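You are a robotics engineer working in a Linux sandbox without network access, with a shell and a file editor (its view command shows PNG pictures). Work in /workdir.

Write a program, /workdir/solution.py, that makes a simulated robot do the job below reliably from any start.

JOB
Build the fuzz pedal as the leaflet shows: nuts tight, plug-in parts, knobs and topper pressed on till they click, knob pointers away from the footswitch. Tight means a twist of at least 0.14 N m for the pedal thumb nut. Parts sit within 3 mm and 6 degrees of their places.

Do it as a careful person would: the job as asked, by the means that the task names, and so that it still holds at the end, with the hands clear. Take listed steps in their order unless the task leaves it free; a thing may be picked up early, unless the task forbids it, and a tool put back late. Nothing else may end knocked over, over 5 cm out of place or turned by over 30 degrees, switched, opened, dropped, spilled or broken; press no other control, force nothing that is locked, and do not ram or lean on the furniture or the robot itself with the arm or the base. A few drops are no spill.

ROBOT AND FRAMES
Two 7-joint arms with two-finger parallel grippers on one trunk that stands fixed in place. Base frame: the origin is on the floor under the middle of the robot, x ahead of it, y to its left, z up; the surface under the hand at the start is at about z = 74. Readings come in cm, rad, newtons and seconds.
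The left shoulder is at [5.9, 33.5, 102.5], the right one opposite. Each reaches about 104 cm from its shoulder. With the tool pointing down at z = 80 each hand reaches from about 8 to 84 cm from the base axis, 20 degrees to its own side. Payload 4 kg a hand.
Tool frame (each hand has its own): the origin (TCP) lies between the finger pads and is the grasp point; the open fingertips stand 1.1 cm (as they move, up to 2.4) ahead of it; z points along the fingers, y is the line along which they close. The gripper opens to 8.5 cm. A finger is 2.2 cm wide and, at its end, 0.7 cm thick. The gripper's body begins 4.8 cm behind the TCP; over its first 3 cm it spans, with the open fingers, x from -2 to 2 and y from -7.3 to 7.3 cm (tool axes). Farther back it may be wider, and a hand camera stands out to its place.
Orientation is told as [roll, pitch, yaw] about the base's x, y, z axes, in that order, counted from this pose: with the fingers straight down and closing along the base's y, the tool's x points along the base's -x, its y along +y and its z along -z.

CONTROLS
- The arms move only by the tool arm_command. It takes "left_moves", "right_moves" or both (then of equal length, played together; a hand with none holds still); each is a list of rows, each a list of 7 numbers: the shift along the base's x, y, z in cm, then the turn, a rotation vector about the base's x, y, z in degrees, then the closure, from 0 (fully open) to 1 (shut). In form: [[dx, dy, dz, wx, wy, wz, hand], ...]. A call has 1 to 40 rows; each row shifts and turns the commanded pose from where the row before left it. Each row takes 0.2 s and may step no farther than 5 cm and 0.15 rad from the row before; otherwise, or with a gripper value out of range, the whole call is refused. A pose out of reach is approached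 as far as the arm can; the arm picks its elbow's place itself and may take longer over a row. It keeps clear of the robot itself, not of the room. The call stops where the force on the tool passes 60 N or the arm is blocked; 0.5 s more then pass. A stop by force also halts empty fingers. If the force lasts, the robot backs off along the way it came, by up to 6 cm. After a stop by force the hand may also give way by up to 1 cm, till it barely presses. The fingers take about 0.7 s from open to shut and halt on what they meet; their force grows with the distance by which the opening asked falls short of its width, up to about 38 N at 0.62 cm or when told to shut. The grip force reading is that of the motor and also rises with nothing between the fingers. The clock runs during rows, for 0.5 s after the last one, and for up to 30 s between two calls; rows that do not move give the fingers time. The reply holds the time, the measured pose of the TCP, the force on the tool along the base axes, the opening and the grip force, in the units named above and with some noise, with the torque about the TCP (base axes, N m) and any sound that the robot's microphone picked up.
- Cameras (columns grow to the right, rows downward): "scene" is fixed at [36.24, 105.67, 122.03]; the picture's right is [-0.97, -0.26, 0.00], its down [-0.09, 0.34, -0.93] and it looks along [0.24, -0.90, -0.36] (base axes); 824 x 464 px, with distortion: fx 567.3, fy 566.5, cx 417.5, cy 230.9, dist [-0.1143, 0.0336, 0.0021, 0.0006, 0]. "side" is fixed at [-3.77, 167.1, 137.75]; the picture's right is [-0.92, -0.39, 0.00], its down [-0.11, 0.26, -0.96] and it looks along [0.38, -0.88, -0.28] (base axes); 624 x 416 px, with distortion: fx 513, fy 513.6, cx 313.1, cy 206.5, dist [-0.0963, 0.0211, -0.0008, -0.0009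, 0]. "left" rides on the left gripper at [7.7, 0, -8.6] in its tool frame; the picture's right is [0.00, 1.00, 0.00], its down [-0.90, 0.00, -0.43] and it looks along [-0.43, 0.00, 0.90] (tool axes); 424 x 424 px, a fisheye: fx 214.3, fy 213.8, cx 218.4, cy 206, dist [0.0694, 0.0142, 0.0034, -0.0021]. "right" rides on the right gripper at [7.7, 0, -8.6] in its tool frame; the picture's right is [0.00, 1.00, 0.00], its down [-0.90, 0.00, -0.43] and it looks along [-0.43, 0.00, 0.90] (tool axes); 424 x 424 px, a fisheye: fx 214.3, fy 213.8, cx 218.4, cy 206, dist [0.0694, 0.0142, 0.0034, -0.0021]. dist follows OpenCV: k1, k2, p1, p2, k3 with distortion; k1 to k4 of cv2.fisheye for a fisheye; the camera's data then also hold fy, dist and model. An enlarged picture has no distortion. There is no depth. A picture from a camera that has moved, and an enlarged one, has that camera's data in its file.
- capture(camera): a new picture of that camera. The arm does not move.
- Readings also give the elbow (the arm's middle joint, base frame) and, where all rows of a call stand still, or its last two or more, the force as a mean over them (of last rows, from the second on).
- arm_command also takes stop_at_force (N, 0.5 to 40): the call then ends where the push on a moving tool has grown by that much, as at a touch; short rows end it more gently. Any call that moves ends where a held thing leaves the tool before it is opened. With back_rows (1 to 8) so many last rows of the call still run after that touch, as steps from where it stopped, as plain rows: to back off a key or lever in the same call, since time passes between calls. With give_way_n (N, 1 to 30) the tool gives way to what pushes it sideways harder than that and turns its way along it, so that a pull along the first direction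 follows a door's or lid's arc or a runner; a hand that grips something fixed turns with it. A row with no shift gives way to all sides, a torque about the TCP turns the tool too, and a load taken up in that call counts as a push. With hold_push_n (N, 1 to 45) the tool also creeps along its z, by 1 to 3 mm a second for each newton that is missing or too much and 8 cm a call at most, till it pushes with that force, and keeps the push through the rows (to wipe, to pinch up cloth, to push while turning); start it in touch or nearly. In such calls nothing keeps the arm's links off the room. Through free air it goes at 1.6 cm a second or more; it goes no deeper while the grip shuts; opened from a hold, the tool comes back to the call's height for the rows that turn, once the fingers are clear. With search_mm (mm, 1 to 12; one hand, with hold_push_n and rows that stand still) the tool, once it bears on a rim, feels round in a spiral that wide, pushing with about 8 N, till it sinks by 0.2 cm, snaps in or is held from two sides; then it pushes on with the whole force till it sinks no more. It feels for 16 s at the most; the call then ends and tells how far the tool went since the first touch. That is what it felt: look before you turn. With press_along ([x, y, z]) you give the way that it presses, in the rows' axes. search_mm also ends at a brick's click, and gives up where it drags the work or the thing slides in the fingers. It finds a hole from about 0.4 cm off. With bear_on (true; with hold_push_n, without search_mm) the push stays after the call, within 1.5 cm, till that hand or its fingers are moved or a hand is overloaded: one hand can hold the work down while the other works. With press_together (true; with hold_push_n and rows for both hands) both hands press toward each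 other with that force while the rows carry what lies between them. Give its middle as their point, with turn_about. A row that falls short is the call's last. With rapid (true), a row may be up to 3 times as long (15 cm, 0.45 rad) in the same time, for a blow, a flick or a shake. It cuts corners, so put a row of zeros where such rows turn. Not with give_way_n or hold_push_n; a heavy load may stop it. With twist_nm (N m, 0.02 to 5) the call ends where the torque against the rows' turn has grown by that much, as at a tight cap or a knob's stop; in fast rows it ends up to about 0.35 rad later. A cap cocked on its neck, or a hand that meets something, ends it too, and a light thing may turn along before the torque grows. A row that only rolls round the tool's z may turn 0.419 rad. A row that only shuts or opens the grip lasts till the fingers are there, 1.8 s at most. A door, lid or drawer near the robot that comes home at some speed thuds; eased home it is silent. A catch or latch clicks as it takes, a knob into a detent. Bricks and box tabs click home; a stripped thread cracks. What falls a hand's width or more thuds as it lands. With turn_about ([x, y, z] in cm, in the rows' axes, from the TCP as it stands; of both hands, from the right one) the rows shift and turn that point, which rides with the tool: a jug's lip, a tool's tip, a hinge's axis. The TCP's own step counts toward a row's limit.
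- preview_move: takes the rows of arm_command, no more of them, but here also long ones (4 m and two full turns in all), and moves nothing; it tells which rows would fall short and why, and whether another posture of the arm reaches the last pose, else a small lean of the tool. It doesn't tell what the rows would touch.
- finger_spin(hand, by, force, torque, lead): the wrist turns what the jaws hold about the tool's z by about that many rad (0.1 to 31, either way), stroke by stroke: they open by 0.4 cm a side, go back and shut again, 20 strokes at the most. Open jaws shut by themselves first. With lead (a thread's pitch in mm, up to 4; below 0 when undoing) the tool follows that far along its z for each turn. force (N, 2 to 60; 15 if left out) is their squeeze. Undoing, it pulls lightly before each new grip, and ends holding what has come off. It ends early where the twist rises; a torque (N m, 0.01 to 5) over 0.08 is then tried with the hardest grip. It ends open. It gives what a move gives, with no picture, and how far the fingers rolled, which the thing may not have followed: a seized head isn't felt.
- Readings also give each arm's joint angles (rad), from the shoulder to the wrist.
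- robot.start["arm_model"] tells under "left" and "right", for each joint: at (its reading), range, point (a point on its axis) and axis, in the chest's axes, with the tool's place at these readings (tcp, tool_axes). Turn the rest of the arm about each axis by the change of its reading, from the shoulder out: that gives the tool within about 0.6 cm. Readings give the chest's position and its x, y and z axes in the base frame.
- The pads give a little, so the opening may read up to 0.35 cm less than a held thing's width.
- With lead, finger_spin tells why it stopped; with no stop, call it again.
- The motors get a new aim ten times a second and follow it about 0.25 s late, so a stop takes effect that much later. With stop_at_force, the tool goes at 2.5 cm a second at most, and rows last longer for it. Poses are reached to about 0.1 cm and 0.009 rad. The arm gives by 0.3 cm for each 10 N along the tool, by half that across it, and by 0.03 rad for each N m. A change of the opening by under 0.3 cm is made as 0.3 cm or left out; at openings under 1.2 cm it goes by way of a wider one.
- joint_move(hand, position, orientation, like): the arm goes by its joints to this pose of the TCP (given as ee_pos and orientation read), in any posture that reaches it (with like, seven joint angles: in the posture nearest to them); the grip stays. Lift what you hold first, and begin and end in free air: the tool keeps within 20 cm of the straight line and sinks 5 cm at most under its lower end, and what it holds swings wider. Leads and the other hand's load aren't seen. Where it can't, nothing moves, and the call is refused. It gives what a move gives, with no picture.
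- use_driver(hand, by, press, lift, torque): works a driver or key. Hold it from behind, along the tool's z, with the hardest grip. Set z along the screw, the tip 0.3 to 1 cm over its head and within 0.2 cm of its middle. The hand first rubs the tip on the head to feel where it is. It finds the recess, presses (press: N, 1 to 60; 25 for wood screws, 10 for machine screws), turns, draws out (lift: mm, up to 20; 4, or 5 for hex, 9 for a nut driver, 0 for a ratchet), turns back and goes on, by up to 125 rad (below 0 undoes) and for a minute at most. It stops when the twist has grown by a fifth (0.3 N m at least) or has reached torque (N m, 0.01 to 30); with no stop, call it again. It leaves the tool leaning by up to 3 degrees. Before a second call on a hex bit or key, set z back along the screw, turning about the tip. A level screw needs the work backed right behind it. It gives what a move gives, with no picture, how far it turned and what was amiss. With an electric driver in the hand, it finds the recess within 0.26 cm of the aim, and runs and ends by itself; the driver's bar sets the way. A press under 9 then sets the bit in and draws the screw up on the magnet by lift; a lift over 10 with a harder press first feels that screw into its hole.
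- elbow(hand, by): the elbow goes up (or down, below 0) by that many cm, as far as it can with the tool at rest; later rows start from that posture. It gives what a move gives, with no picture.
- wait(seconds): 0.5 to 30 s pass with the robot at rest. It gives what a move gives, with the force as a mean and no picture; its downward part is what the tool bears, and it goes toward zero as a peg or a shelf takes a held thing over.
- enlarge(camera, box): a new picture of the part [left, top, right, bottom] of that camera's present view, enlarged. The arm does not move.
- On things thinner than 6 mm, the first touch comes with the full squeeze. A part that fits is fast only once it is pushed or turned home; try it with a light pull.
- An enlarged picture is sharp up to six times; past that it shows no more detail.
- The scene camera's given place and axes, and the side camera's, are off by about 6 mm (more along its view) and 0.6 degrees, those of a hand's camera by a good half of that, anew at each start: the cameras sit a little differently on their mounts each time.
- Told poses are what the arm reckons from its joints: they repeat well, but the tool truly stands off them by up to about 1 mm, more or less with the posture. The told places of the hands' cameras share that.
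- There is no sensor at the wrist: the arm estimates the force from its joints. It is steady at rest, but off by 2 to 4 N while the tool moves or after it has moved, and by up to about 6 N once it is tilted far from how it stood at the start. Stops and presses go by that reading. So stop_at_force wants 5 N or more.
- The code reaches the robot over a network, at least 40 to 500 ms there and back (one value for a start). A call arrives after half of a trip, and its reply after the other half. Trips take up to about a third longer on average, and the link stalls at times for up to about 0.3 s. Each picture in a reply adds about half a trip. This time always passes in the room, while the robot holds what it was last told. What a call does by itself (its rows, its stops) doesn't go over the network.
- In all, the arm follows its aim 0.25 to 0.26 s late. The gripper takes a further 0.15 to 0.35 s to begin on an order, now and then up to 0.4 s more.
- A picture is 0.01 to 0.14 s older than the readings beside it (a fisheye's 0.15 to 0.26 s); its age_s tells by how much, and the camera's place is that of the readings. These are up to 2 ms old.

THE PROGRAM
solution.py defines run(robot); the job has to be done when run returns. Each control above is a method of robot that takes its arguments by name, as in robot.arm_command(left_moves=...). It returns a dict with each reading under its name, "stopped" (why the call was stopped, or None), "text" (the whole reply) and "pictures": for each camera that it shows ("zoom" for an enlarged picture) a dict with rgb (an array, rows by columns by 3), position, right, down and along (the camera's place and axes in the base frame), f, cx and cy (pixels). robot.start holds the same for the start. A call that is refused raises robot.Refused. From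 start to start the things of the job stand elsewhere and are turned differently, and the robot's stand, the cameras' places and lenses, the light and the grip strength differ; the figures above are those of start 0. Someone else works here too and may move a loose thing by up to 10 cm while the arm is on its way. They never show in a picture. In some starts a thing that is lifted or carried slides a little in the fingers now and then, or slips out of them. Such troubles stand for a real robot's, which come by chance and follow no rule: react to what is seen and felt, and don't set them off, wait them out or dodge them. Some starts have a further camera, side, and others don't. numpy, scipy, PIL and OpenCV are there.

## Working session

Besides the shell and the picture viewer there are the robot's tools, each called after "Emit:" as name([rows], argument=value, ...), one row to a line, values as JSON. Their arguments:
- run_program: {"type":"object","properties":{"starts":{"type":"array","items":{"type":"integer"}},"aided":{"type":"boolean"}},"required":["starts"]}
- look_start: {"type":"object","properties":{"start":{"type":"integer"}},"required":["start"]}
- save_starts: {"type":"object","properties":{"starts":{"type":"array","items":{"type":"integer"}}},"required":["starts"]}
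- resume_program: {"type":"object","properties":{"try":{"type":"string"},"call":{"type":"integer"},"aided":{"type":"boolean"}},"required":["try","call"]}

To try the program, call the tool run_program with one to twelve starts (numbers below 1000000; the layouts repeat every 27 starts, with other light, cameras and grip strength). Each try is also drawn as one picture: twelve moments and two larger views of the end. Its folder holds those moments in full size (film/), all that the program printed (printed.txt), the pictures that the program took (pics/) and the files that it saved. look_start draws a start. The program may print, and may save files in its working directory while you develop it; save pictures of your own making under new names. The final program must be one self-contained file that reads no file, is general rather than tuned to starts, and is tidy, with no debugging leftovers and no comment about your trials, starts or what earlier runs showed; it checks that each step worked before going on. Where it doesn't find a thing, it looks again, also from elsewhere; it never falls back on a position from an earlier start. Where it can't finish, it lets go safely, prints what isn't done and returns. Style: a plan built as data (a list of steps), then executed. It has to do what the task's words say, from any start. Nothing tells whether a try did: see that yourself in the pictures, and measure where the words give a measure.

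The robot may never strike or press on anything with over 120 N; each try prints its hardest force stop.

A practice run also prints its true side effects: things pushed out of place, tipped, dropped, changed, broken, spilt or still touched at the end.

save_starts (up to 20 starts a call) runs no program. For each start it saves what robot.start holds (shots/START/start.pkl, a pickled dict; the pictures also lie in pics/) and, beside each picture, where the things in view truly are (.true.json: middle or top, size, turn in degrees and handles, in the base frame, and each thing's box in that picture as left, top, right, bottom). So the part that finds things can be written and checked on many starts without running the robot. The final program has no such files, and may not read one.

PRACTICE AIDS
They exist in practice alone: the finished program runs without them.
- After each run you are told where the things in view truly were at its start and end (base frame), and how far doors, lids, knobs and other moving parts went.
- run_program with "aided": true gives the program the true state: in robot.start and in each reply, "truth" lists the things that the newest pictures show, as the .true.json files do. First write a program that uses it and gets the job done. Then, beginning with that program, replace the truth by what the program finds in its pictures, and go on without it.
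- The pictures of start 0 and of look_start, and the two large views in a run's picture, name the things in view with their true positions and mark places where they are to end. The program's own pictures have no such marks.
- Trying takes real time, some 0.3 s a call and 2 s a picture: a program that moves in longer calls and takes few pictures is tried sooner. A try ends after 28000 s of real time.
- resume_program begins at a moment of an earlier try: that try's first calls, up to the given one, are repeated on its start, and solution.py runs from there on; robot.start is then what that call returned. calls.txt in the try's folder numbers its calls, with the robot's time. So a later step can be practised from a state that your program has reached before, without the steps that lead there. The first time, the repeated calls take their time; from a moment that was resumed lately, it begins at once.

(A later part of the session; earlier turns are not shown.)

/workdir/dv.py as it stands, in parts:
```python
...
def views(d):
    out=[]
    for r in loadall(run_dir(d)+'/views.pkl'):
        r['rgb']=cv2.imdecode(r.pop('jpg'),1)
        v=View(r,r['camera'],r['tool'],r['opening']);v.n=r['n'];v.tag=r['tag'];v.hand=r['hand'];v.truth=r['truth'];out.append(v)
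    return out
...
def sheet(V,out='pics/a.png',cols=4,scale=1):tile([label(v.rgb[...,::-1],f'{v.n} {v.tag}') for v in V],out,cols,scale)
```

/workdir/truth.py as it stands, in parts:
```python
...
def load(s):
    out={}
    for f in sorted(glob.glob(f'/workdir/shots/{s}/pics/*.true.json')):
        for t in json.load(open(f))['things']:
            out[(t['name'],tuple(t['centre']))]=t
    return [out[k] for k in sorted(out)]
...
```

```bash
cd /workdir && cat d1.py t12.py t3.py t9.py tile.py truth.py; ls runs runs/016_start0; ls shots; python3 truth.py 0
```

```text
def run(robot):
    global TAG
    rig=Rig(Rec(robot));L,R=rig.hands
    truth={}
    def note():
        for t in rig.readings.get('truth') or []:truth[(t['name'],tuple(t['centre']))]=t
    for h in(R,L):
        h.go_over(h.home,1)
        for w in(5.0,1.8,8.53):
            h.set_opening(w);h.follow([],2)
            t=tip_of(h.opening);TAG='finger'
            h.look(at(h.pose,[[x,y*(h.opening/2+1),z] for x in(-1.1,1.1) for y in(-1,1) for z in(t,t-3.8)]),.5)
    def tiles(h,st):
        global TAG
        for x,y in st:
            c=np.array([x,y,75.]);h.travel(h.viewpoint(c,c+[-2,0,32]));TAG='survey'
            h.look([c+[a,b,0] for a in(-12.5,12.5) for b in(-12.5,12.5)]);note()
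    def closeups(h):
        global TAG
        th=[t for t in truth.values() if max(t['size'])<6 and (t['centre'][1]>0)==(h is L)]
        th.sort(key=lambda t:abs(t['centre'][1]))
        for t in th:
            c=np.array(t['centre'])+[np.random.uniform(-.4,.4),np.random.uniform(-.4,.4),0];c[2]=75.5
            A=rot(yaw_of(c-h.shoulder)*Z)
            for o in([-3,7,21],[-3,-7,21],[6,0,21]):
                h.travel(h.viewpoint(c,c+A@o));TAG='close %s|%s'%(t['name'],t['centre']);h.look(c,2.5)
    def board(h):
        global TAG
        c=[np.array(t['centre']) for t in truth.values() if ('circuit' if h is L else 'base') in t['name']][0];c[2]=76.2
        az=yaw_of(c-h.shoulder)
        for da,tilt,o in((0,20,0),(0,45,-6),(70,35,-4),(-70,35,-4),(0,25,-12),(40,20,3),(-40,20,3)):
            axes=tool_axes(az+da*DEG,tilt*DEG)
            for back in range(0,30,2):
                eye=c+o*heading(az+da*DEG)-back*heading(az)+24*Z
                T=pose(eye-axes@h.mount[:3,3],axes)
                if h.strain(T)<1:break
            else:continue
            h.travel(T,3);TAG='cal';h.look([c+[a,b,0] for a in(-8.5,8.5) for b in(-6.5,6.5)],.3)
    tiles(L,[(59,42),(80,42),(80,21),(59,21),(59,0),(80,0)])
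    L.travel(L.viewpoint(np.array([95,0,85.]),np.array([70,5,105.])));TAG='leaflet';L.look([[90,-30,75],[90,30,75],[100,0,100]])
    tiles(R,[(59,-42),(80,-42),(80,-21),(59,-21)])
    if CAL:board(R)
    closeups(R);closeups(L)
    if CAL:board(L)
    _pickle.dump(list(truth.values()),open('truth.pkl','wb'))
    print(len(truth),'things; real',_time.time()-rig.robot.t0)
CAL=True
from dv import *
ref=pickle.load(open('ref.pkl','rb'))
def pads(w,a,b,back,tx,tz,far,near):
    t=tip_of(w);M=[]
    for s in(-1,1):
        y=s*w/2
        M+=[Stroke((1.1,y+s*d,t-3.6),(1.1,y+s*d,t-.7)) for d in(a,b)]
        M+=[Stroke((1.1,y+s*.25,t-back),(1.1,y+s*.6,t-back)),Stroke((1,y+s*.05,t-tz),(1,y+s*.55,t-tz))]
        M+=[Stroke((-1.1,y+s*far,t-3.6),(-1.1,y+s*far,t-.7))]
    return Shape([],M,step=.015)
def joint(x0,use,rounds=8):
    x=np.array(x0,float);S={k:np.eye(4) for k in D}
    for it in range(rounds):
        for k,V in D.items():
            V=[V[i] for i in use]
            S[k]=fit(V,[pads(v.opening,*x) for v in V],S[k],.2 if it==0 else .05,(.5,.5,.5,.01,.01,.01),np.eye(4)).pose
        rows=[];rhs=[];W=[]
        for k,V in D.items():
            for v in [V[i] for i in use]:
                P,uv,n=v.outline(pads(v.opening,*x),S[k]);m,c=v.find_edges(uv,n,4);J=[]
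                for i in range(len(x)):
                    y=x.copy();y[i]+=.001;_,u2,_=v.outline(pads(v.opening,*y),S[k]);j=np.linalg.norm(u2[None]-uv[:,None],axis=2).argmin(1)
                    J.append(np.clip(((u2[j]-uv)*n).sum(1)/.001,-200,200))
                rows.append(np.array(J).T);rhs.append(m);W.append(firmness(c)/(1+(m/2)**2))
        J,m,w=map(np.concatenate,(rows,rhs,W))
        x+=np.linalg.solve(J.T@(J*w[:,None])+100*np.eye(len(x)),J.T@(w*m))
    print(x,np.median(abs(m)))
    for k in D:print(k,S[k][:3,3],rotvec(S[k])/DEG,[v.opening for v in D[k]])
    return x,S
D={}
for s in(0,2,10,20):
    for v in views(f'runs/016_start{s}'):
        if v.tag=='finger':
            v.camera=ref[s,v.hand];v.tool=np.eye(4);v.screens=[];D.setdefault((s,v.hand),[]).append(v)
if __name__=='__main__':
  x,S=joint([.19,.65,3.75,1,.15,0,0],[0,1,2])
  for k,V in D.items():
    for v in V:v.camera=MOUNT
    for use in([0,1,2],[1,2],[0,1]):
        W=[V[i] for i in use];sh=[pads(v.opening,*x) for v in W]
        r=fit(W,sh,np.eye(4),.6,(.5,.5,.5,.01,.01,.01));r=fit(W,sh,r.pose,.1,(.5,.5,.5,.012,.012,.012),np.eye(4))
        e=inv(r.pose)@MOUNT@inv(ref[k]);print(k,use,e[:3,3],at(e,[0,0,12])-[0,0,12],rotvec(e)/DEG,round(r.score,2))
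from dv import *
from scipy.optimize import least_squares
B=Shape([Box((-8.1,8.1),(-6.1,6.1),(-.16,0),skip=[(2,0)])],[Ring(.32,0,(a,b)) for a in(-7,7) for b in(-5,5)],step=.12)
def anchor(v,S,T0,reach=.6):
    r=fit([v],S,T0,reach,(5,5,5,1,1,1));r=fit([v],S,r.pose,.15,(5,5,5,1,1,1))
    back=inv(r.pose);v.camera=back@v.camera;v.screens=[(s,back@T) for s,T in v.screens];return r
def dims(V,make,x0,reach=5,T=np.eye(4)):
    x=np.array(x0,float)
    for reach in(reach,reach,3,2,2,2):
        S=make(*x);rows=[];rhs=[];W=[]
        for v in V:
            P,uv,n=v.outline(S,T)
            if not len(P):continue
            m,c=v.find_edges(uv,n,reach);J=[]
            for i in range(len(x)):
                y=x.copy();y[i]+=.004;_,u2,_=v.outline(make(*y),T)
                j=np.linalg.norm(u2[None]-uv[:,None],axis=2).argmin(1)
                J.append(np.clip(((u2[j]-uv)*n).sum(1)/.004,-300,300))
            rows.append(np.array(J).T);rhs.append(m);W.append(firmness(c))
        J,m,w=map(np.concatenate,(rows,rhs,W));d=np.zeros(len(x))
        for _ in range(3):
            ww=w/(1+((m-J@d)/(reach*.4))**2)**2
            d=np.linalg.solve(J.T@(J*ww[:,None])+100*np.eye(len(x)),J.T@(ww*m))
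        x+=d
    return x,round(agreement(V,make(*x),T)[0],2)
if __name__=='__main__':
  V=[oldview(f'runs/007_start0/cal{k}.pkl') for k in range(8)]+[oldview(f'runs/006_start0/board{k}.pkl') for k in'AB']
  for v in V:anchor(v,B,pose([74,14.5,76]))
  print('hole',dims(V,lambda r,a,b:Shape([],[Ring(r,0,(a*i,b*j)) for i in(-1,1) for j in(-1,1)]),[.32,7,5]))
  print('sock',dims(V,lambda x,y,h,R,r:Shape([Cone(R,0,h,(x,y*j)) for j in(-1,1)],[Ring(r,h,(x,y*j)) for j in(-1,1)]),[1.3,4.2,.5,.6,.33],8))
  print('pot',dims(V,lambda x,y,h,R:Shape([Cone(R,0,h,(x,y*j),rims=(0,1),sides=False) for j in(-1,0,1)]),[4.5,3.4,1.1,.85],8))
  print('shaft',dims(V,lambda x,y,h,R:Shape([Cone(R,3.3,h,(x,y*j),rims=(0,1)) for j in(-1,0,1)]),[4.5,3.4,4.5,.3],8))
  print('fs',dims(V,lambda x,h,R:Shape([Box((x-R,x+R),(-R,R),(0,h))]),[-5,1.7,.85],8))
  print('fst',dims(V,lambda x,h,R:Shape([Cone(R,3.3,h,(x,0),rims=(0,1))]),[-5,4.5,.5],8))
  print('mod',dims(V,lambda x,h,a,b:Shape([Box((x-a,x+a),(-b,b),(0,h))]),[1.3,.5,.55,1.1],8))
  print('bat',dims(V,lambda x,h,a,b:Shape([Box((x-a,x+a),(j*b,j*(b+.25)),(0,h)) for j in(-1,1)]),[-1.8,.6,1.6,2.5],8))
from dv import *
import sys
def mosaic(V,cell=.065,z=75.1):
    xs=np.arange(96,44,-cell);ys=np.arange(56,-56,-cell)
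    P=np.stack([*np.meshgrid(xs,ys,indexing='ij'),np.full((len(xs),len(ys)),z)],-1)
    out=np.zeros(P.shape,np.uint8);best=np.full(P.shape[:2],1e9)
    for v in V:
        uv=v.pixels(P);ok=((uv>0)&(uv<423)).all(-1);d=np.where(ok,np.linalg.norm(P[...,:2]-v.eye[:2]-[2,0],axis=-1),1e10)
        im=cv2.remap(v.rgb,uv.astype(np.float32),None,cv2.INTER_LINEAR);m=d<best;out[m]=im[m];best[m]=d[m]
    return out[...,::-1]
if __name__=='__main__':
    cv2.imwrite('pics/a.png',np.vstack([mosaic([v for v in views(f'runs/{r}') if v.tag=='survey']) for r in sys.argv[1:]]))
import sys,cv2,numpy as np
def tile(files,out,cols=3,scale=1,flip=False):
    ims=[cv2.imread(f) if isinstance(f,str) else f for f in files]
    ims=[cv2.resize(i[::-1,::-1] if flip else i,None,fx=scale,fy=scale,interpolation=cv2.INTER_CUBIC) for i in ims]
    h=max(i.shape[0] for i in ims);w=max(i.shape[1] for i in ims)
    rows=(len(ims)+cols-1)//cols
    o=np.zeros((rows*h,cols*w,3),np.uint8)
    for k,i in enumerate(ims):
        o[k//cols*h:k//cols*h+i.shape[0],k%cols*w:k%cols*w+i.shape[1]]=i
        if isinstance(files[k],str): cv2.putText(o,files[k].split('/')[-1][:-4],(k%cols*w+3,k//cols*h+14),0,.5,(255,0,255),1)
    cv2.imwrite(out,o)
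if __name__=='__main__':
    tile(sys.argv[4:],sys.argv[1],int(sys.argv[2]),abs(float(sys.argv[3])),float(sys.argv[3])<0)
import json,glob,sys
def load(s):
    out={}
    for f in sorted(glob.glob(f'/workdir/shots/{s}/pics/*.true.json')):
        for t in json.load(open(f))['things']:
            out[(t['name'],tuple(t['centre']))]=t
    return [out[k] for k in sorted(out)]
if __name__=='__main__':
    for s in sys.argv[1:]:
        print('== start',s)
        for t in load(s):
            print('  ',{k:v for k,v in t.items() if k!='box'}.values())
runs:
003_start0
004_start0
005_start0
006_start0
007_start0
008_start0
009_start0
010_start0
011_start0
012_start0
013_start0
014_start0
015_start0
016_start0
016_start10
016_start2
016_start20

runs/016_start0:
calls.txt
film
film.png
log.pkl
pics
printed.txt
solution.py
truth.pkl
views.pkl
0
1
10
11
12
13
14
15
16
17
18
19
2
20
21
22
23
24
25
26
3
4
5
6
7
8
9
== start 0
   dict_values(['block battery', [59.7, -29.0, 75.9], [4.8, 2.6, 1.7], -149.0, 0, [75.1, 76.8]])
   dict_values(['board spacer', [51.0, 14.1, 74.6], [1.4, 1.4, 1.2], -90.0, 90, [73.7, 75.6]])
   dict_values(['board spacer', [53.7, 34.3, 75.7], [1.4, 1.4, 1.2], -49.0, 0, [75.1, 76.3]])
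   dict_values(['board spacer', [55.1, 27.9, 75.7], [1.4, 1.4, 1.2], 88.0, 0, [75.1, 76.3]])
   dict_values(['board spacer', [66.3, 46.9, 74.6], [1.4, 1.4, 1.2], -177.0, 0, [74.0, 75.2]])
   dict_values(['clipping module', [55.2, -6.5, 75.7], [2.2, 1.2, 1.8], 18.0, 90, [75.1, 76.3]])
   dict_values(['fuzz circuit board', [74.0, 14.5, 78.3], [12.2, 16.2, 4.7], -90.0, 0, [76.0, 80.7]])
   dict_values(['germanium transistor', [52.1, -11.1, 74.5], [1.0, 1.0, 1.7], 64.0, 90, [74.0, 75.0]])
   dict_values(['germanium transistor', [52.9, 7.0, 75.6], [1.0, 1.0, 1.7], 87.0, 90, [75.0, 76.2]])
   dict_values(['pedal base', [72.5, -2.5, 78.3], [13.0, 17.0, 6.3], -90.0, 0, [75.1, 81.4]])
   dict_values(['pedal face plate', [74.0, 30.5, 77.3], [13.0, 17.0, 2.8], -90.0, 1, [75.8, 78.8]])
   dict_values(['pedal thumb nut', [53.4, -1.9, 75.7], [2.1, 2.1, 1.2], 151.0, 0, [75.1, 76.3]])
   dict_values(['pedal thumb nut', [57.8, -0.7, 75.7], [2.1, 2.1, 1.2], 170.0, 0, [75.1, 76.3]])
   dict_values(['pedal thumb nut', [60.0, -15.0, 75.7], [2.1, 2.1, 1.2], -41.0, 0, [75.1, 76.3]])
   dict_values(['pedal thumb nut', [61.2, 8.9, 75.7], [2.1, 2.1, 1.2], 140.0, 0, [75.1, 76.3]])
   dict_values(['pedal wall frame', [73.5, -20.0, 77.1], [13.5, 17.0, 4.0], -90.0, 0, [75.1, 79.1]])
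```

```bash
cd /workdir && python3 -c "
from dv import *
for s in (0,2,10,20):
    V=views(f'runs/016_start{s}')
    print(s,[(i,v.hand[0],v.tag.split('|')[0],v.rgb.shape[0]) for i,v in enumerate(V)])
"; cat t11.py; cat t2.py
```

```text
0 [(0, 'r', 'finger', 424), (1, 'r', 'finger', 424), (2, 'r', 'finger', 424), (3, 'l', 'finger', 424), (4, 'l', 'finger', 424), (5, 'l', 'finger', 424), (6, 'l', 'survey', 424), (7, 'l', 'survey', 424), (8, 'l', 'survey', 424), (9, 'l', 'survey', 424), (10, 'l', 'survey', 424), (11, 'l', 'survey', 424), (12, 'l', 'leaflet', 424), (13, 'r', 'survey', 424), (14, 'r', 'survey', 424), (15, 'r', 'survey', 424), (16, 'r', 'survey', 424), (17, 'r', 'cal', 424), (18, 'r', 'cal', 424), (19, 'r', 'cal', 424), (20, 'r', 'cal', 424), (21, 'r', 'cal', 424), (22, 'r', 'cal', 424), (23, 'r', 'cal', 424), (24, 'r', 'close pedal thumb nut', 424), (25, 'r', 'close pedal thumb nut', 424), (26, 'r', 'close pedal thumb nut', 424), (27, 'r', 'close pedal thumb nut', 424), (28, 'r', 'close pedal thumb nut', 424), (29, 'r', 'close pedal thumb nut', 424), (30, 'r', 'close clipping module', 424), (31, 'r', 'close clipping module', 424), (32, 'r', 'close clipping module', 424), (33, 'r', 'close germanium transistor', 424), (34, 'r', 'close germanium transistor', 424), (35, 'r', 'close germanium transistor', 424), (36, 'r', 'close pedal thumb nut', 424), (37, 'r', 'close pedal thumb nut', 424), (38, 'r', 'close pedal thumb nut', 424), (39, 'r', 'close block battery', 424), (40, 'r', 'close block battery', 424), (41, 'r', 'close block battery', 424), (42, 'l', 'close germanium transistor', 424), (43, 'l', 'close germanium transistor', 424), (44, 'l', 'close germanium transistor', 424), (45, 'l', 'close pedal thumb nut', 424), (46, 'l', 'close pedal thumb nut', 424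), (47, 'l', 'close pedal thumb nut', 424), (48, 'l', 'close board spacer', 424), (49, 'l', 'close board spacer', 424), (50, 'l', 'close board spacer', 424), (51, 'l', 'close board spacer', 424), (52, 'l', 'close board spacer', 424), (53, 'l', 'close board spacer', 424), (54, 'l', 'close board spacer', 424), (55, 'l', 'close board spacer', 424), (56, 'l', 'close board spacer', 424), (57, 'l', 'close board spacer', 424), (58, 'l', 'close board spacer', 424), (59, 'l', 'close board spacer', 424), (60, 'l', 'cal', 424), (61, 'l', 'cal', 424), (62, 'l', 'cal', 424), (63, 'l', 'cal', 424), (64, 'l', 'cal', 424), (65, 'l', 'cal', 424), (66, 'l', 'cal', 424)]
2 [(0, 'r', 'finger', 424), (1, 'r', 'finger', 424), (2, 'r', 'finger', 424), (3, 'l', 'finger', 424), (4, 'l', 'finger', 424), (5, 'l', 'finger', 424), (6, 'l', 'survey', 424), (7, 'l', 'survey', 424), (8, 'l', 'survey', 424), (9, 'l', 'survey', 424), (10, 'l', 'survey', 424), (11, 'l', 'survey', 424), (12, 'l', 'leaflet', 424), (13, 'r', 'survey', 424), (14, 'r', 'survey', 424), (15, 'r', 'survey', 424), (16, 'r', 'survey', 424), (17, 'r', 'cal', 424), (18, 'r', 'cal', 424), (19, 'r', 'cal', 424), (20, 'r', 'cal', 424), (21, 'r', 'cal', 424), (22, 'r', 'cal', 424), (23, 'r', 'cal', 424), (24, 'r', 'close board spacer', 424), (25, 'r', 'close board spacer', 424), (26, 'r', 'close board spacer', 424), (27, 'r', 'close clipping module', 424), (28, 'r', 'close clipping module', 424), (29, 'r', 'close clipping module', 424), (30, 'r', 'close pedal thumb nut', 424), (31, 'r', 'close pedal thumb nut', 424), (32, 'r', 'close pedal thumb nut', 424), (33, 'r', 'close block battery', 424), (34, 'r', 'close block battery', 424), (35, 'r', 'close block battery', 424), (36, 'l', 'close pedal thumb nut', 424), (37, 'l', 'close pedal thumb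 nut', 424), (38, 'l', 'close pedal thumb nut', 424), (39, 'l', 'close germanium transistor', 424), (40, 'l', 'close germanium transistor', 424), (41, 'l', 'close germanium transistor', 424), (42, 'l', 'close germanium transistor', 424), (43, 'l', 'close germanium transistor', 424), (44, 'l', 'close germanium transistor', 424), (45, 'l', 'close pedal thumb nut', 424), (46, 'l', 'close pedal thumb nut', 424), (47, 'l', 'close pedal thumb nut', 424), (48, 'l', 'close pedal thumb nut', 424), (49, 'l', 'close pedal thumb nut', 424), (50, 'l', 'close pedal thumb nut', 424), (51, 'l', 'close board spacer', 424), (52, 'l', 'close board spacer', 424), (53, 'l', 'close board spacer', 424), (54, 'l', 'close board spacer', 424), (55, 'l', 'close board spacer', 424), (56, 'l', 'close board spacer', 424), (57, 'l', 'close board spacer', 424), (58, 'l', 'close board spacer', 424), (59, 'l', 'close board spacer', 424), (60, 'l', 'cal', 424), (61, 'l', 'cal', 424), (62, 'l', 'cal', 424), (63, 'l', 'cal', 424), (64, 'l', 'cal', 424), (65, 'l', 'cal', 424), (66, 'l', 'cal', 424)]
10 [(0, 'r', 'finger', 424), (1, 'r', 'finger', 424), (2, 'r', 'finger', 424), (3, 'l', 'finger', 424), (4, 'l', 'finger', 424), (5, 'l', 'finger', 424), (6, 'l', 'survey', 424), (7, 'l', 'survey', 424), (8, 'l', 'survey', 424), (9, 'l', 'survey', 424), (10, 'l', 'survey', 424), (11, 'l', 'survey', 424), (12, 'l', 'leaflet', 424), (13, 'r', 'survey', 424), (14, 'r', 'survey', 424), (15, 'r', 'survey', 424), (16, 'r', 'survey', 424), (17, 'r', 'cal', 424), (18, 'r', 'cal', 424), (19, 'r', 'cal', 424), (20, 'r', 'cal', 424), (21, 'r', 'cal', 424), (22, 'r', 'cal', 424), (23, 'r', 'cal', 424), (24, 'r', 'close board spacer', 424), (25, 'r', 'close board spacer', 424), (26, 'r', 'close board spacer', 424), (27, 'r',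 'close clipping module', 424), (28, 'r', 'close clipping module', 424), (29, 'r', 'close clipping module', 424), (30, 'r', 'close germanium transistor', 424), (31, 'r', 'close germanium transistor', 424), (32, 'r', 'close germanium transistor', 424), (33, 'r', 'close germanium transistor', 424), (34, 'r', 'close germanium transistor', 424), (35, 'r', 'close germanium transistor', 424), (36, 'r', 'close block battery', 424), (37, 'r', 'close block battery', 424), (38, 'r', 'close block battery', 424), (39, 'r', 'close pedal thumb nut', 424), (40, 'r', 'close pedal thumb nut', 424), (41, 'r', 'close pedal thumb nut', 424), (42, 'l', 'close pedal thumb nut', 424), (43, 'l', 'close pedal thumb nut', 424), (44, 'l', 'close pedal thumb nut', 424), (45, 'l', 'close pedal thumb nut', 424), (46, 'l', 'close pedal thumb nut', 424), (47, 'l', 'close pedal thumb nut', 424), (48, 'l', 'close pedal thumb nut', 424), (49, 'l', 'close pedal thumb nut', 424), (50, 'l', 'close pedal thumb nut', 424), (51, 'l', 'close board spacer', 424), (52, 'l', 'close board spacer', 424), (53, 'l', 'close board spacer', 424), (54, 'l', 'close board spacer', 424), (55, 'l', 'close board spacer', 424), (56, 'l', 'close board spacer', 424), (57, 'l', 'close board spacer', 424), (58, 'l', 'close board spacer', 424), (59, 'l', 'close board spacer', 424), (60, 'l', 'cal', 424), (61, 'l', 'cal', 424), (62, 'l', 'cal', 424), (63, 'l', 'cal', 424), (64, 'l', 'cal', 424), (65, 'l', 'cal', 424), (66, 'l', 'cal', 424)]
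20 [(0, 'r', 'finger', 424), (1, 'r', 'finger', 424), (2, 'r', 'finger', 424), (3, 'l', 'finger', 424), (4, 'l', 'finger', 424), (5, 'l', 'finger', 424), (6, 'l', 'survey', 424), (7, 'l', 'survey', 424), (8, 'l', 'survey', 424), (9, 'l', 'survey', 424), (10, 'l', 'survey', 424), (11, 'l', 'survey', 424), (12, 'l', 'leaflet', 424), (13, 'r', 'survey', 424), (14, 'r', 'survey', 424), (15, 'r', 'survey', 424), (16, 'r', 'survey', 424), (17, 'r', 'cal', 424), (18, 'r', 'cal', 424), (19, 'r', 'cal', 424), (20, 'r', 'cal', 424), (21, 'r', 'cal', 424), (22, 'r', 'cal', 424), (23, 'r', 'cal', 424), (24, 'r', 'close pedal thumb nut', 424), (25, 'r', 'close pedal thumb nut', 424), (26, 'r', 'close pedal thumb nut', 424), (27, 'r', 'close pedal thumb nut', 424), (28, 'r', 'close pedal thumb nut', 424), (29, 'r', 'close pedal thumb nut', 424), (30, 'r', 'close block battery', 424), (31, 'r', 'close block battery', 424), (32, 'r', 'close block battery', 424), (33, 'r', 'close germanium transistor', 424), (34, 'r', 'close germanium transistor', 424), (35, 'r', 'close germanium transistor', 424), (36, 'r', 'close clipping module', 424), (37, 'r', 'close clipping module', 424), (38, 'r', 'close clipping module', 424), (39, 'l', 'close pedal thumb nut', 424), (40, 'l', 'close pedal thumb nut', 424), (41, 'l', 'close pedal thumb nut', 424), (42, 'l', 'close pedal thumb nut', 424), (43, 'l', 'close pedal thumb nut', 424), (44, 'l', 'close pedal thumb nut', 424), (45, 'l', 'close board spacer', 424), (46, 'l', 'close board spacer', 424), (47, 'l', 'close board spacer', 424), (48, 'l', 'close germanium transistor', 424), (49, 'l', 'close germanium transistor', 424), (50, 'l', 'close germanium transistor', 424), (51, 'l', 'close board spacer', 424), (52, 'l', 'close board spacer', 424), (53,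 'l', 'close board spacer', 424), (54, 'l', 'close board spacer', 424), (55, 'l', 'close board spacer', 424), (56, 'l', 'close board spacer', 424), (57, 'l', 'close board spacer', 424), (58, 'l', 'close board spacer', 424), (59, 'l', 'close board spacer', 424), (60, 'l', 'cal', 424), (61, 'l', 'cal', 424), (62, 'l', 'cal', 424), (63, 'l', 'cal', 424), (64, 'l', 'cal', 424), (65, 'l', 'cal', 424), (66, 'l', 'cal', 424)]
from dv import *
from scipy.optimize import least_squares
import sys
POSTS=[(a,b) for a in(-7,7) for b in(-5,5)]
B=Shape([Box((-8.1,8.1),(-6.1,6.1),(-.16,0),skip=[(2,0)])]+[Cone(.6,0,.6,(.6,y),rims=(0,1),sides=False) for y in(-4.2,4.2)]+[Cone(.3,3.1,4.15,(3.6,y),rims=(0,0)) for y in(-3.4,0,3.4)],[Ring(.3,0,p) for p in POSTS],step=.12)
A=Shape([Box((-8.5,8.5),(-6.5,6.5),(-.3,0),skip=[(2,0)])]+[Cone(.24,0.3,5.15,p,rims=(0,0)) for p in POSTS],step=.12)
def d6(x):return pose(x[:3],rot(x[3:]))
def calib(V,shape,T0):
    x=np.zeros(12)
    for reach in(14,8,4,3,2,2):
        M=[]
        for v in V:
            v.camera=v.tool@MOUNT@d6(x[:6]);T=T0@d6(x[6:])
            P,uv,n=v.outline(shape,T);m,c=v.find_edges(uv,n,reach)
            M.append((at(inv(T),P),uv+m[:,None]*n,n,firmness(c)))
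        def res(x):
            r=[]
            for v,(P,uv,n,w) in zip(V,M):
                v.camera=v.tool@MOUNT@d6(x[:6])
                r.append(((v.pixels(at(T0@d6(x[6:]),P))-uv)*n).sum(1)*w)
            return np.concatenate(r+[x[:3]/.3])
        s=least_squares(res,x,loss='cauchy',f_scale=reach/4);x=s.x
    res(x)
    print('mount',x[:3],x[3:6]/DEG,'thing',(T0@d6(x[6:]))[:3,3],x[9:]/DEG,'mad %.2f'%np.median(abs(s.fun)),len(V),'%.2f'%agreement(V,shape,T0@d6(x[6:]))[0])
    return MOUNT@d6(x[:6])
if __name__=='__main__':
    ref={};ims=[]
    for s in(0,2,10,20):
        d=f'runs/016_start{s}';V=views(d);tr=pickle.load(open(d+'/truth.pkl','rb'))
        for h in('left','right'):
            t=[t for t in tr if ('circuit' if h=='left' else 'base') in t['name']][0]
            T0=pose([*t['centre'][:2],76.17 if h=='left' else 76.1],rot((t['yaw']+90)*DEG*Z))
            ref[s,h]=calib([v for v in V if v.tag=='cal' and v.hand==h],B if h=='left' else A,T0)
            if s in(0,20):
              for v in V:
                if v.tag=='finger' and v.hand==h:
                    v.camera=v.tool@ref[s,h];v.screens=[];w=v.opening;t=tip_of(w)
                    ims.append(draw(v,[(Shape([Box((-1.1,1.1),(s_*w/2,s_*(w/2+.65)),(t,t-3.75)) for s_ in(-1,1)]),v.tool)],1.4,gamma=.55))
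    pickle.dump(ref,open('ref.pkl','wb'))
    tile(ims[:9],'pics/a.png',3)
from dv import *
import re
from explib import rpy2R
from scipy.optimize import least_squares
B=Shape([Box((-8.1,8.1),(-6.1,6.1),(-.16,0),skip=[(2,0)])],[Ring(.32,0,(a,b)) for a in(-7,7) for b in(-5,5)],step=.12)
L=open('runs/007_start0/printed.txt').read().split('\n')
rows=[L[10+2*k] for k in range(8)]+[L[26]]
def d6(x):return pose(x[:3],rot(x[3:]))
def calib(V,tools,shape,T0):
    x=np.zeros(12)
    for reach in(14,8,4,3,2,2):
        M=[]
        for v,t in zip(V,tools):
            v.camera=t@d6(x[:6])@NOM;T=T0@d6(x[6:])
            P,uv,n=v.outline(shape,T);m,c=v.find_edges(uv,n,reach)
            M.append((at(inv(T),P),uv+m[:,None]*n,n,firmness(c)))
        def res(x):
            r=[]
            for v,t,(P,uv,n,w) in zip(V,tools,M):
                v.camera=t@d6(x[:6])@NOM
                r.append(((v.pixels(at(T0@d6(x[6:]),P))-uv)*n).sum(1)*w)
            return np.concatenate(r+[x[:3]/.3])
        s=least_squares(res,x,loss='cauchy',f_scale=reach/4);x=s.x
    print('mount',x[:3],x[3:6]/DEG,'board',(T0@d6(x[6:]))[:3,3],x[9:]/DEG,'mad',np.median(abs(s.fun)))
    return x
if __name__=='__main__':
  for chain in('cam','tcp'):
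   for n in(8,9):
    V=[oldview(f'runs/007_start0/cal{k}.pkl') for k in range(n)]
    tools=[v.tool for v in V]
    if chain=='tcp':
        tools=[]
        for l in rows[:n]:
            a=[eval(x) for x in re.findall(r'\[[^\]]*\]',l)];tools.append(pose(a[0],rpy2R(a[1])))
    print(chain,n);x=calib(V,tools,B,pose([74,14.5,76.0]))
  ims=[]
  for n,w in(('0',8.53),('z0.8',1.72),('0.4',5.12)):
    v=oldview(f'runs/007_start0/fing{n}.pkl',w);v.tool=np.eye(4);v.camera=d6(x[:6])@NOM;v.screens=[]
    t=tip_of(w)
    S=Shape([Box((-1.1,1.1),(s*w/2,s*(w/2+.65)),(t,t-3.75)) for s in(-1,1)])
    r=fit([v],S,np.eye(4),.3,(1,1,1,1e-4,1e-4,1e-4));print(r.pose[:3,3],r.score)
    ims.append(draw(v,[(S,r.pose)],gamma=.5))
  tile(ims[:2],'pics/a.png',2)
```

```bash
cd /workdir && python3 t9.py 016_start0 016_start20 && python3 -c "
from dv import *
V=views('runs/016_start0')
sheet([V[i] for i in (24,26,30,31,33,35,39,41,42,48,51,57)],'pics/b.png',4,1)
"
```

```text
(no output)
```

View /workdir/pics/a.png

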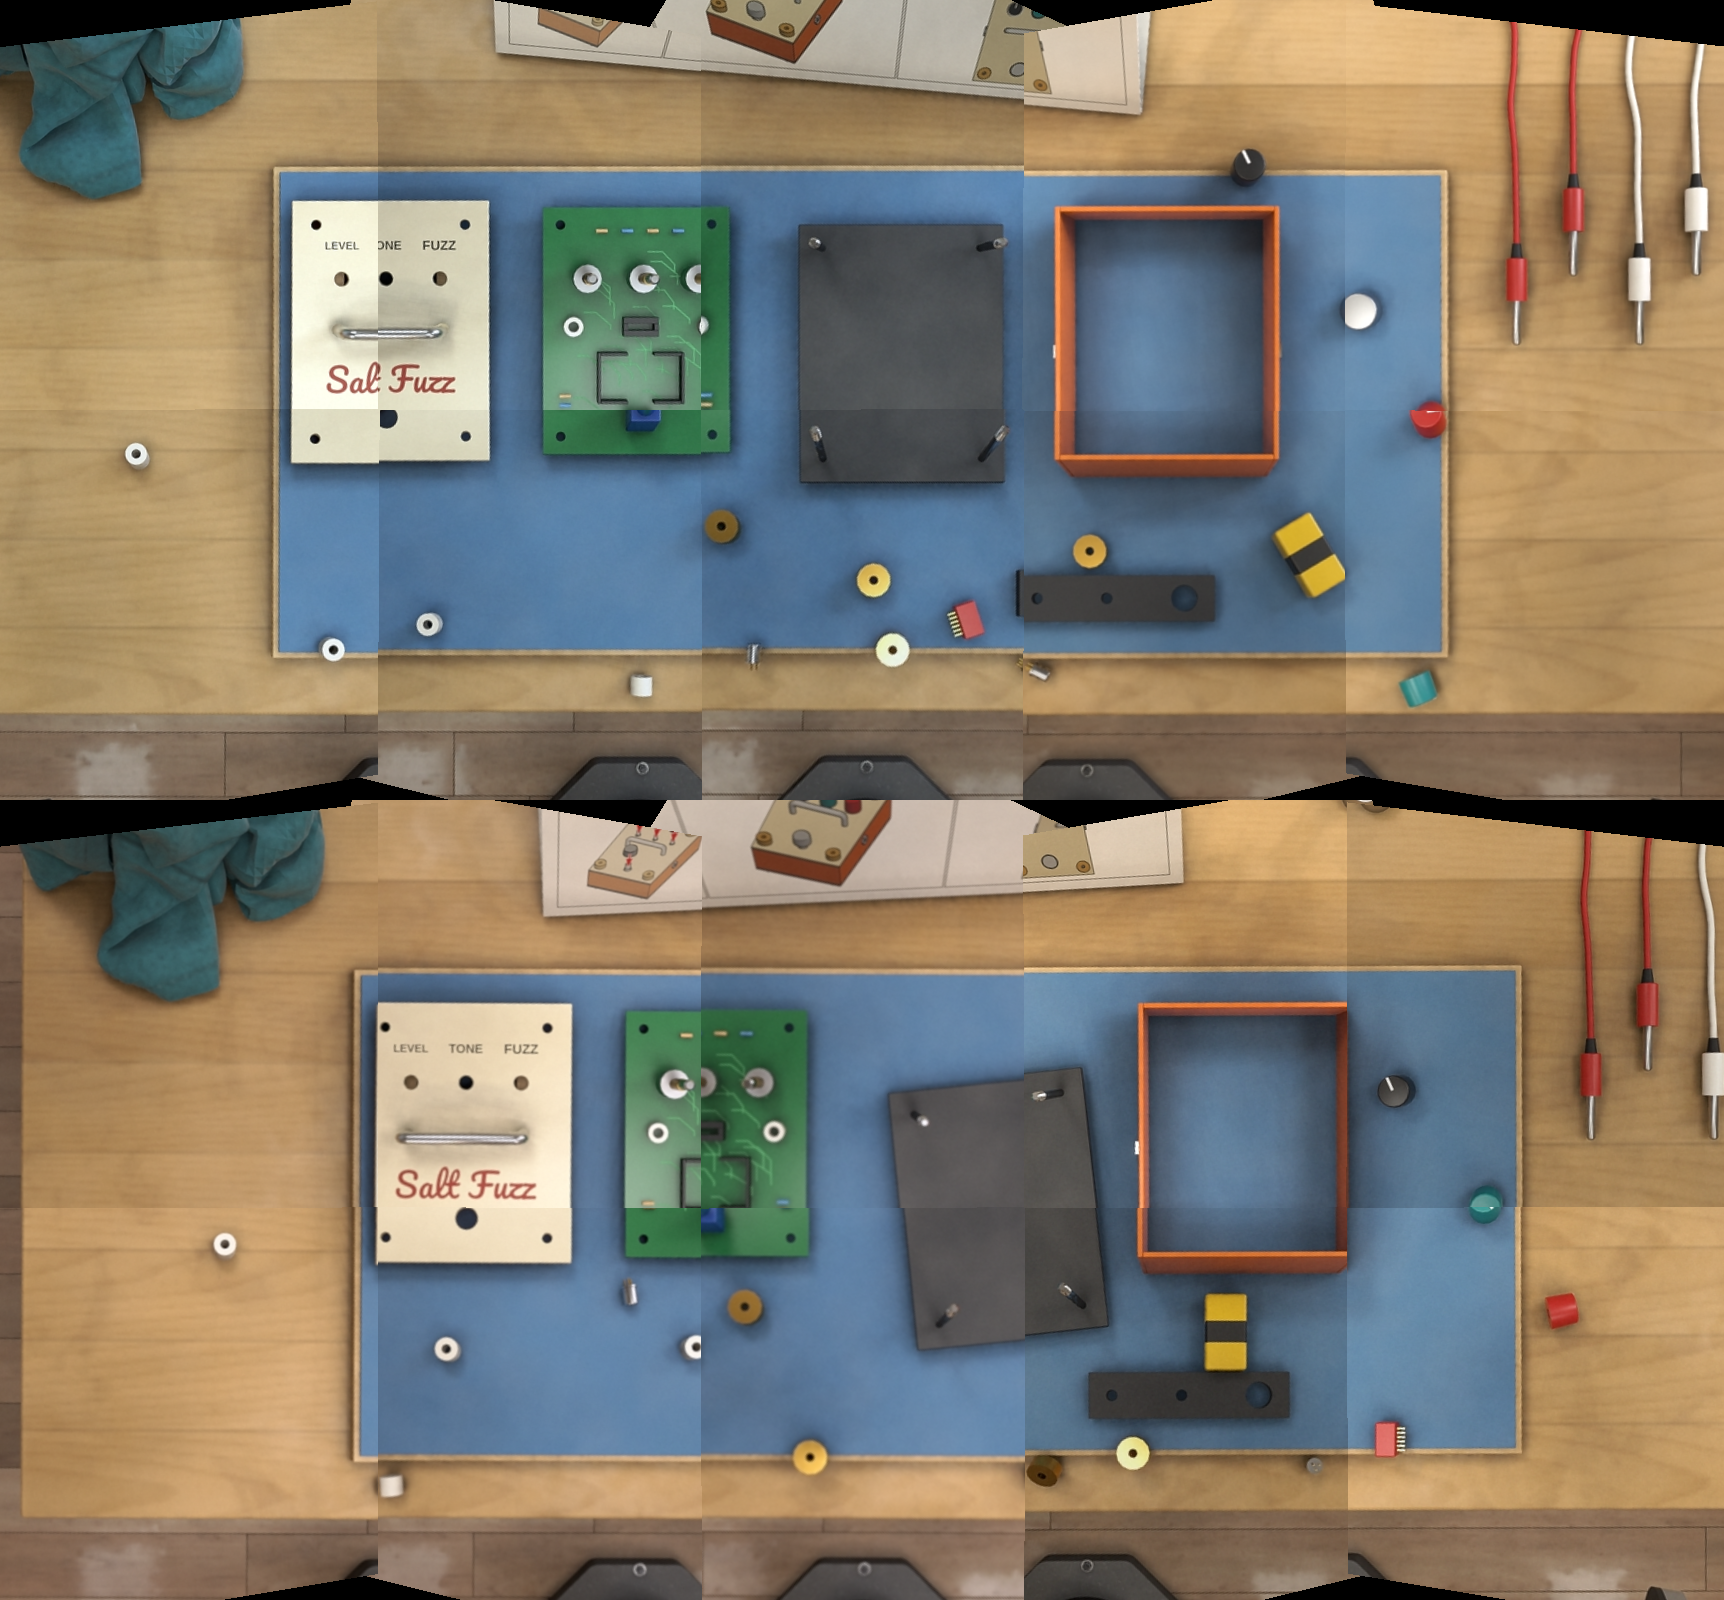

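View /workdir/pics/b.png

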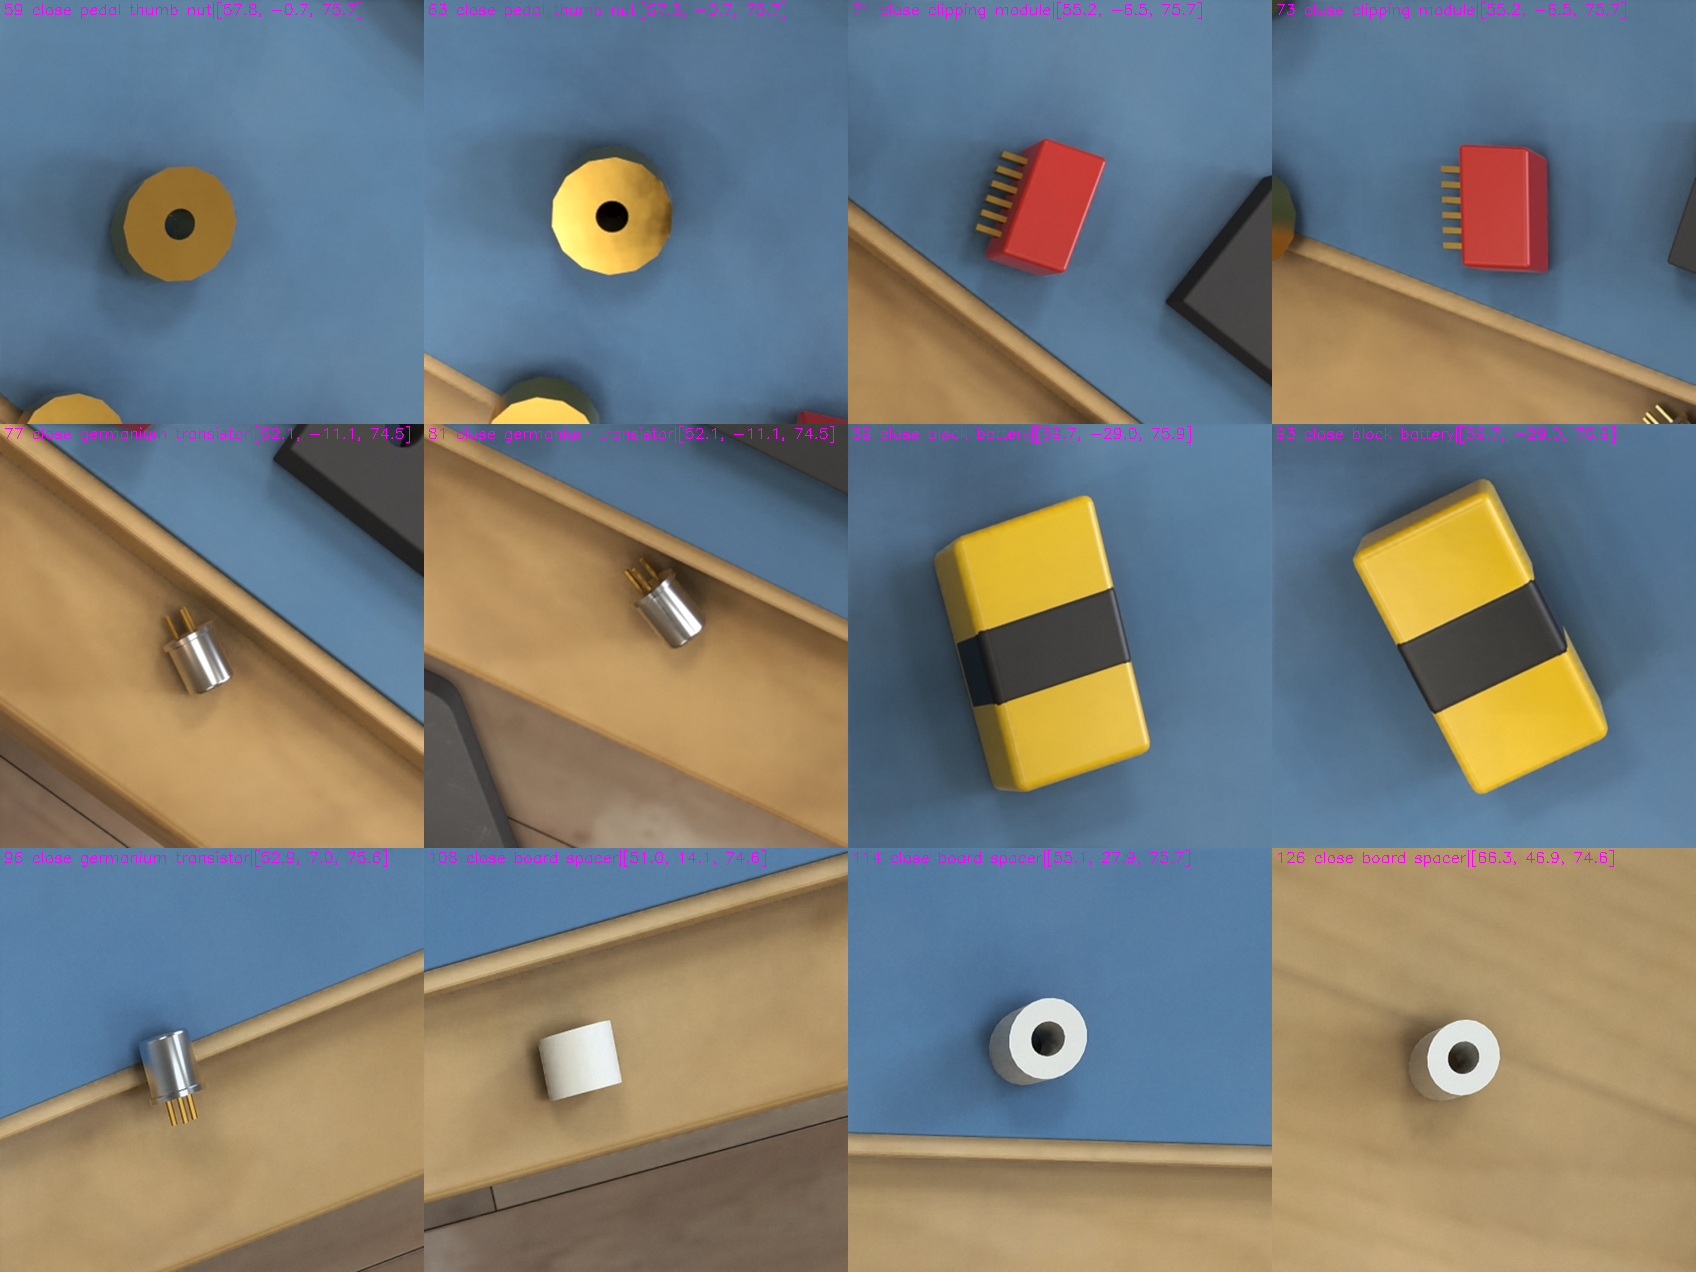

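```bash
cd /workdir && python3 -c "
from truth import load
import collections
D=collections.defaultdict(list)
for s in range(27):
    for t in load(s):
        if max(t['size'])<6: D[t['name']].append((t['tilt'],s,t['centre']))
for n,l in D.items():
    c=collections.Counter(0 if t<4 else 90 if abs(t-90)<4 else 180 if t>176 else 'o' for t,_,_ in l)
    print(n,dict(c)); print('   ',[(t,s,tuple(p)) for t,s,p in l if not(t<4 or abs(t-90)<4)])
"
```

```text
block battery {0: 21, 'o': 3, 90: 3}
    [(23, 2, (52.5, -27.0, 75.8)), (23, 11, (52.2, -10.3, 75.7)), (20, 17, (51.9, -7.0, 75.6))]
board spacer {90: 8, 0: 100}
    []
clipping module {90: 19, 'o': 7, 180: 1}
    [(76, 1, (51.7, -24.2, 75.1)), (43, 4, (51.9, -7.8, 74.7)), (180, 5, (51.3, -25.4, 74.9)), (104, 6, (56.9, -33.6, 75.9)), (116, 10, (52.2, -7.7, 75.3)), (104, 13, (59.3, -22.8, 75.9)), (100, 14, (54.6, -4.8, 75.8)), (76, 22, (52.2, -23.2, 75.2))]
germanium transistor {90: 46, 'o': 1, 180: 1}
    [(34, 8, (52.3, -1.1, 74.8)), (180, 20, (52.3, -29.8, 74.8))]
pedal thumb nut {0: 92, 180: 4, 90: 6, 'o': 6}
    [(180, 3, (50.2, 5.4, 74.6)), (33, 7, (52.0, 23.8, 74.8)), (34, 9, (52.0, 2.2, 74.8)), (180, 11, (50.2, -20.5, 74.6)), (180, 12, (50.3, -12.8, 74.6)), (35, 15, (52.0, 3.3, 74.9)), (39, 20, (52.1, -11.9, 74.8)), (180, 22, (50.3, -9.8, 74.6)), (34, 23, (52.0, -2.5, 74.8)), (37, 25, (52.1, -27.7, 74.8))]
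pedal knob {0: 6}
    []
```

```bash
cd /workdir && python3 -c "
from truth import load
for s in range(27):
    for t in load(s):
        if 'knob' in t['name'] or 'topper' in t['name']: print(s,{k:v for k,v in t.items()})
"; python3 -c "
from dv import *
V=views('runs/016_start2')+views('runs/016_start10')+views('runs/016_start20')
sheet([V[i] for i in (27,29,33,35,67+27,67+29,67+30,67+32,134+24,134+26,134+33,134+35)],'pics/b.png',4,1)
"; ls runs/005_start0 runs/006_start0 runs/007_start0 runs/008_start0
```

```text
6 {'name': 'pedal knob', 'centre': [84.4, -18.2, 76.0], 'size': [2.2, 2.2, 1.8], 'yaw': -57.0, 'tilt': 0, 'foot_top_z': [75.1, 76.9], 'box': [268, 201, 273, 208]}
9 {'name': 'pedal knob', 'centre': [88.7, -34.7, 74.9], 'size': [2.2, 2.2, 1.8], 'yaw': 166.0, 'tilt': 0, 'foot_top_z': [74.0, 75.8], 'box': [305, 198, 309, 204]}
12 {'name': 'pedal knob', 'centre': [86.8, -36.7, 74.9], 'size': [2.2, 2.2, 1.8], 'yaw': 129.0, 'tilt': 0, 'foot_top_z': [74.0, 75.8]}
17 {'name': 'pedal knob', 'centre': [84.1, -6.9, 76.0], 'size': [2.2, 2.2, 1.8], 'yaw': 13.0, 'tilt': 0, 'foot_top_z': [75.1, 76.9], 'box': [293, 226, 299, 233]}
22 {'name': 'pedal knob', 'centre': [80.1, -25.0, 76.0], 'size': [2.2, 2.2, 1.8], 'yaw': -98.0, 'tilt': 0, 'foot_top_z': [75.1, 76.9]}
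23 {'name': 'pedal knob', 'centre': [87.7, -24.2, 74.9], 'size': [2.2, 2.2, 1.8], 'yaw': -172.0, 'tilt': 0, 'foot_top_z': [74.0, 75.8], 'box': [311, 201, 317, 208]}
runs/005_start0:
calls.txt
film
film.png
full.pkl
full.png
l00.pkl
l00.png
l01.pkl
l01.png
l02.pkl
l02.png
l03.pkl
l03.png
l10.pkl
l10.png
l11.pkl
l11.png
l12.pkl
l12.png
l13.pkl
l13.png
l20.pkl
l20.png
l21.pkl
l21.png
l22.pkl
l22.png
l23.pkl
l23.png
pics
printed.txt
s0.pkl
s0.png
s1.pkl
s1.png
s2.pkl
s2.png
s3.pkl
s3.png
s4.pkl
s4.png
solution.py

runs/006_start0:
b_bata.pkl
b_bata.png
b_fsa.pkl
b_fsa.png
b_moda.pkl
b_moda.png
b_pota.pkl
b_pota.png
b_tra.pkl
b_tra.png
bar1a.pkl
bar1a.png
bar1b.pkl
bar1b.png
bar2a.pkl
bar2a.png
bar2b.pkl
bar2b.png
baseA.pkl
baseA.png
baseB.pkl
baseB.png
bata.pkl
bata.png
batb.pkl
batb.png
boardA.pkl
boardA.png
boardB.pkl
boardB.png
calls.txt
faceA.pkl
faceA.png
faceB.pkl
faceB.png
film
film.png
frameA.pkl
frameA.png
frameB.pkl
frameB.png
moda.pkl
moda.png
modb.pkl
modb.png
nuta.pkl
nuta.png
nutb.pkl
nutb.png
pics
printed.txt
reda.pkl
reda.png
redb.pkl
redb.png
solution.py
sp1a.pkl
sp1a.png
sp1b.pkl
sp1b.png
sp2a.pkl
sp2a.png
sp2b.pkl
sp2b.png
teala.pkl
teala.png
tealb.pkl
tealb.png
topa.pkl
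topa.png
topb.pkl
topb.png
tr1a.pkl
tr1a.png
tr1b.pkl
tr1b.png
tr2a.pkl
tr2a.png
tr2b.pkl
tr2b.png

runs/007_start0:
cal0.pkl
cal0.png
cal1.pkl
cal1.png
cal2.pkl
cal2.png
cal3.pkl
cal3.png
cal4.pkl
cal4.png
cal5.pkl
cal5.png
cal6.pkl
cal6.png
cal7.pkl
cal7.png
cal8.pkl
cal8.png
cal9.pkl
cal9.png
calls.txt
film
film.png
fing0.4.pkl
fing0.4.png
fing0.8.pkl
fing0.8.png
fing0.pkl
fing0.png
fing1.pkl
fing1.png
fingz0.8.pkl
fingz0.8.png
fingz1.pkl
fingz1.png
grip2.pkl
grip2.png
grip4.pkl
grip4.png
pics
printed.txt
solution.py

runs/008_start0:
calls.txt
film
film.png
g0.pkl
g0.png
g0_pose.pkl
g1.pkl
g1.png
g1_pose.pkl
g2.pkl
g2.png
g2_pose.pkl
g3.pkl
g3.png
g3_pose.pkl
pics
printed.txt
solution.py
```

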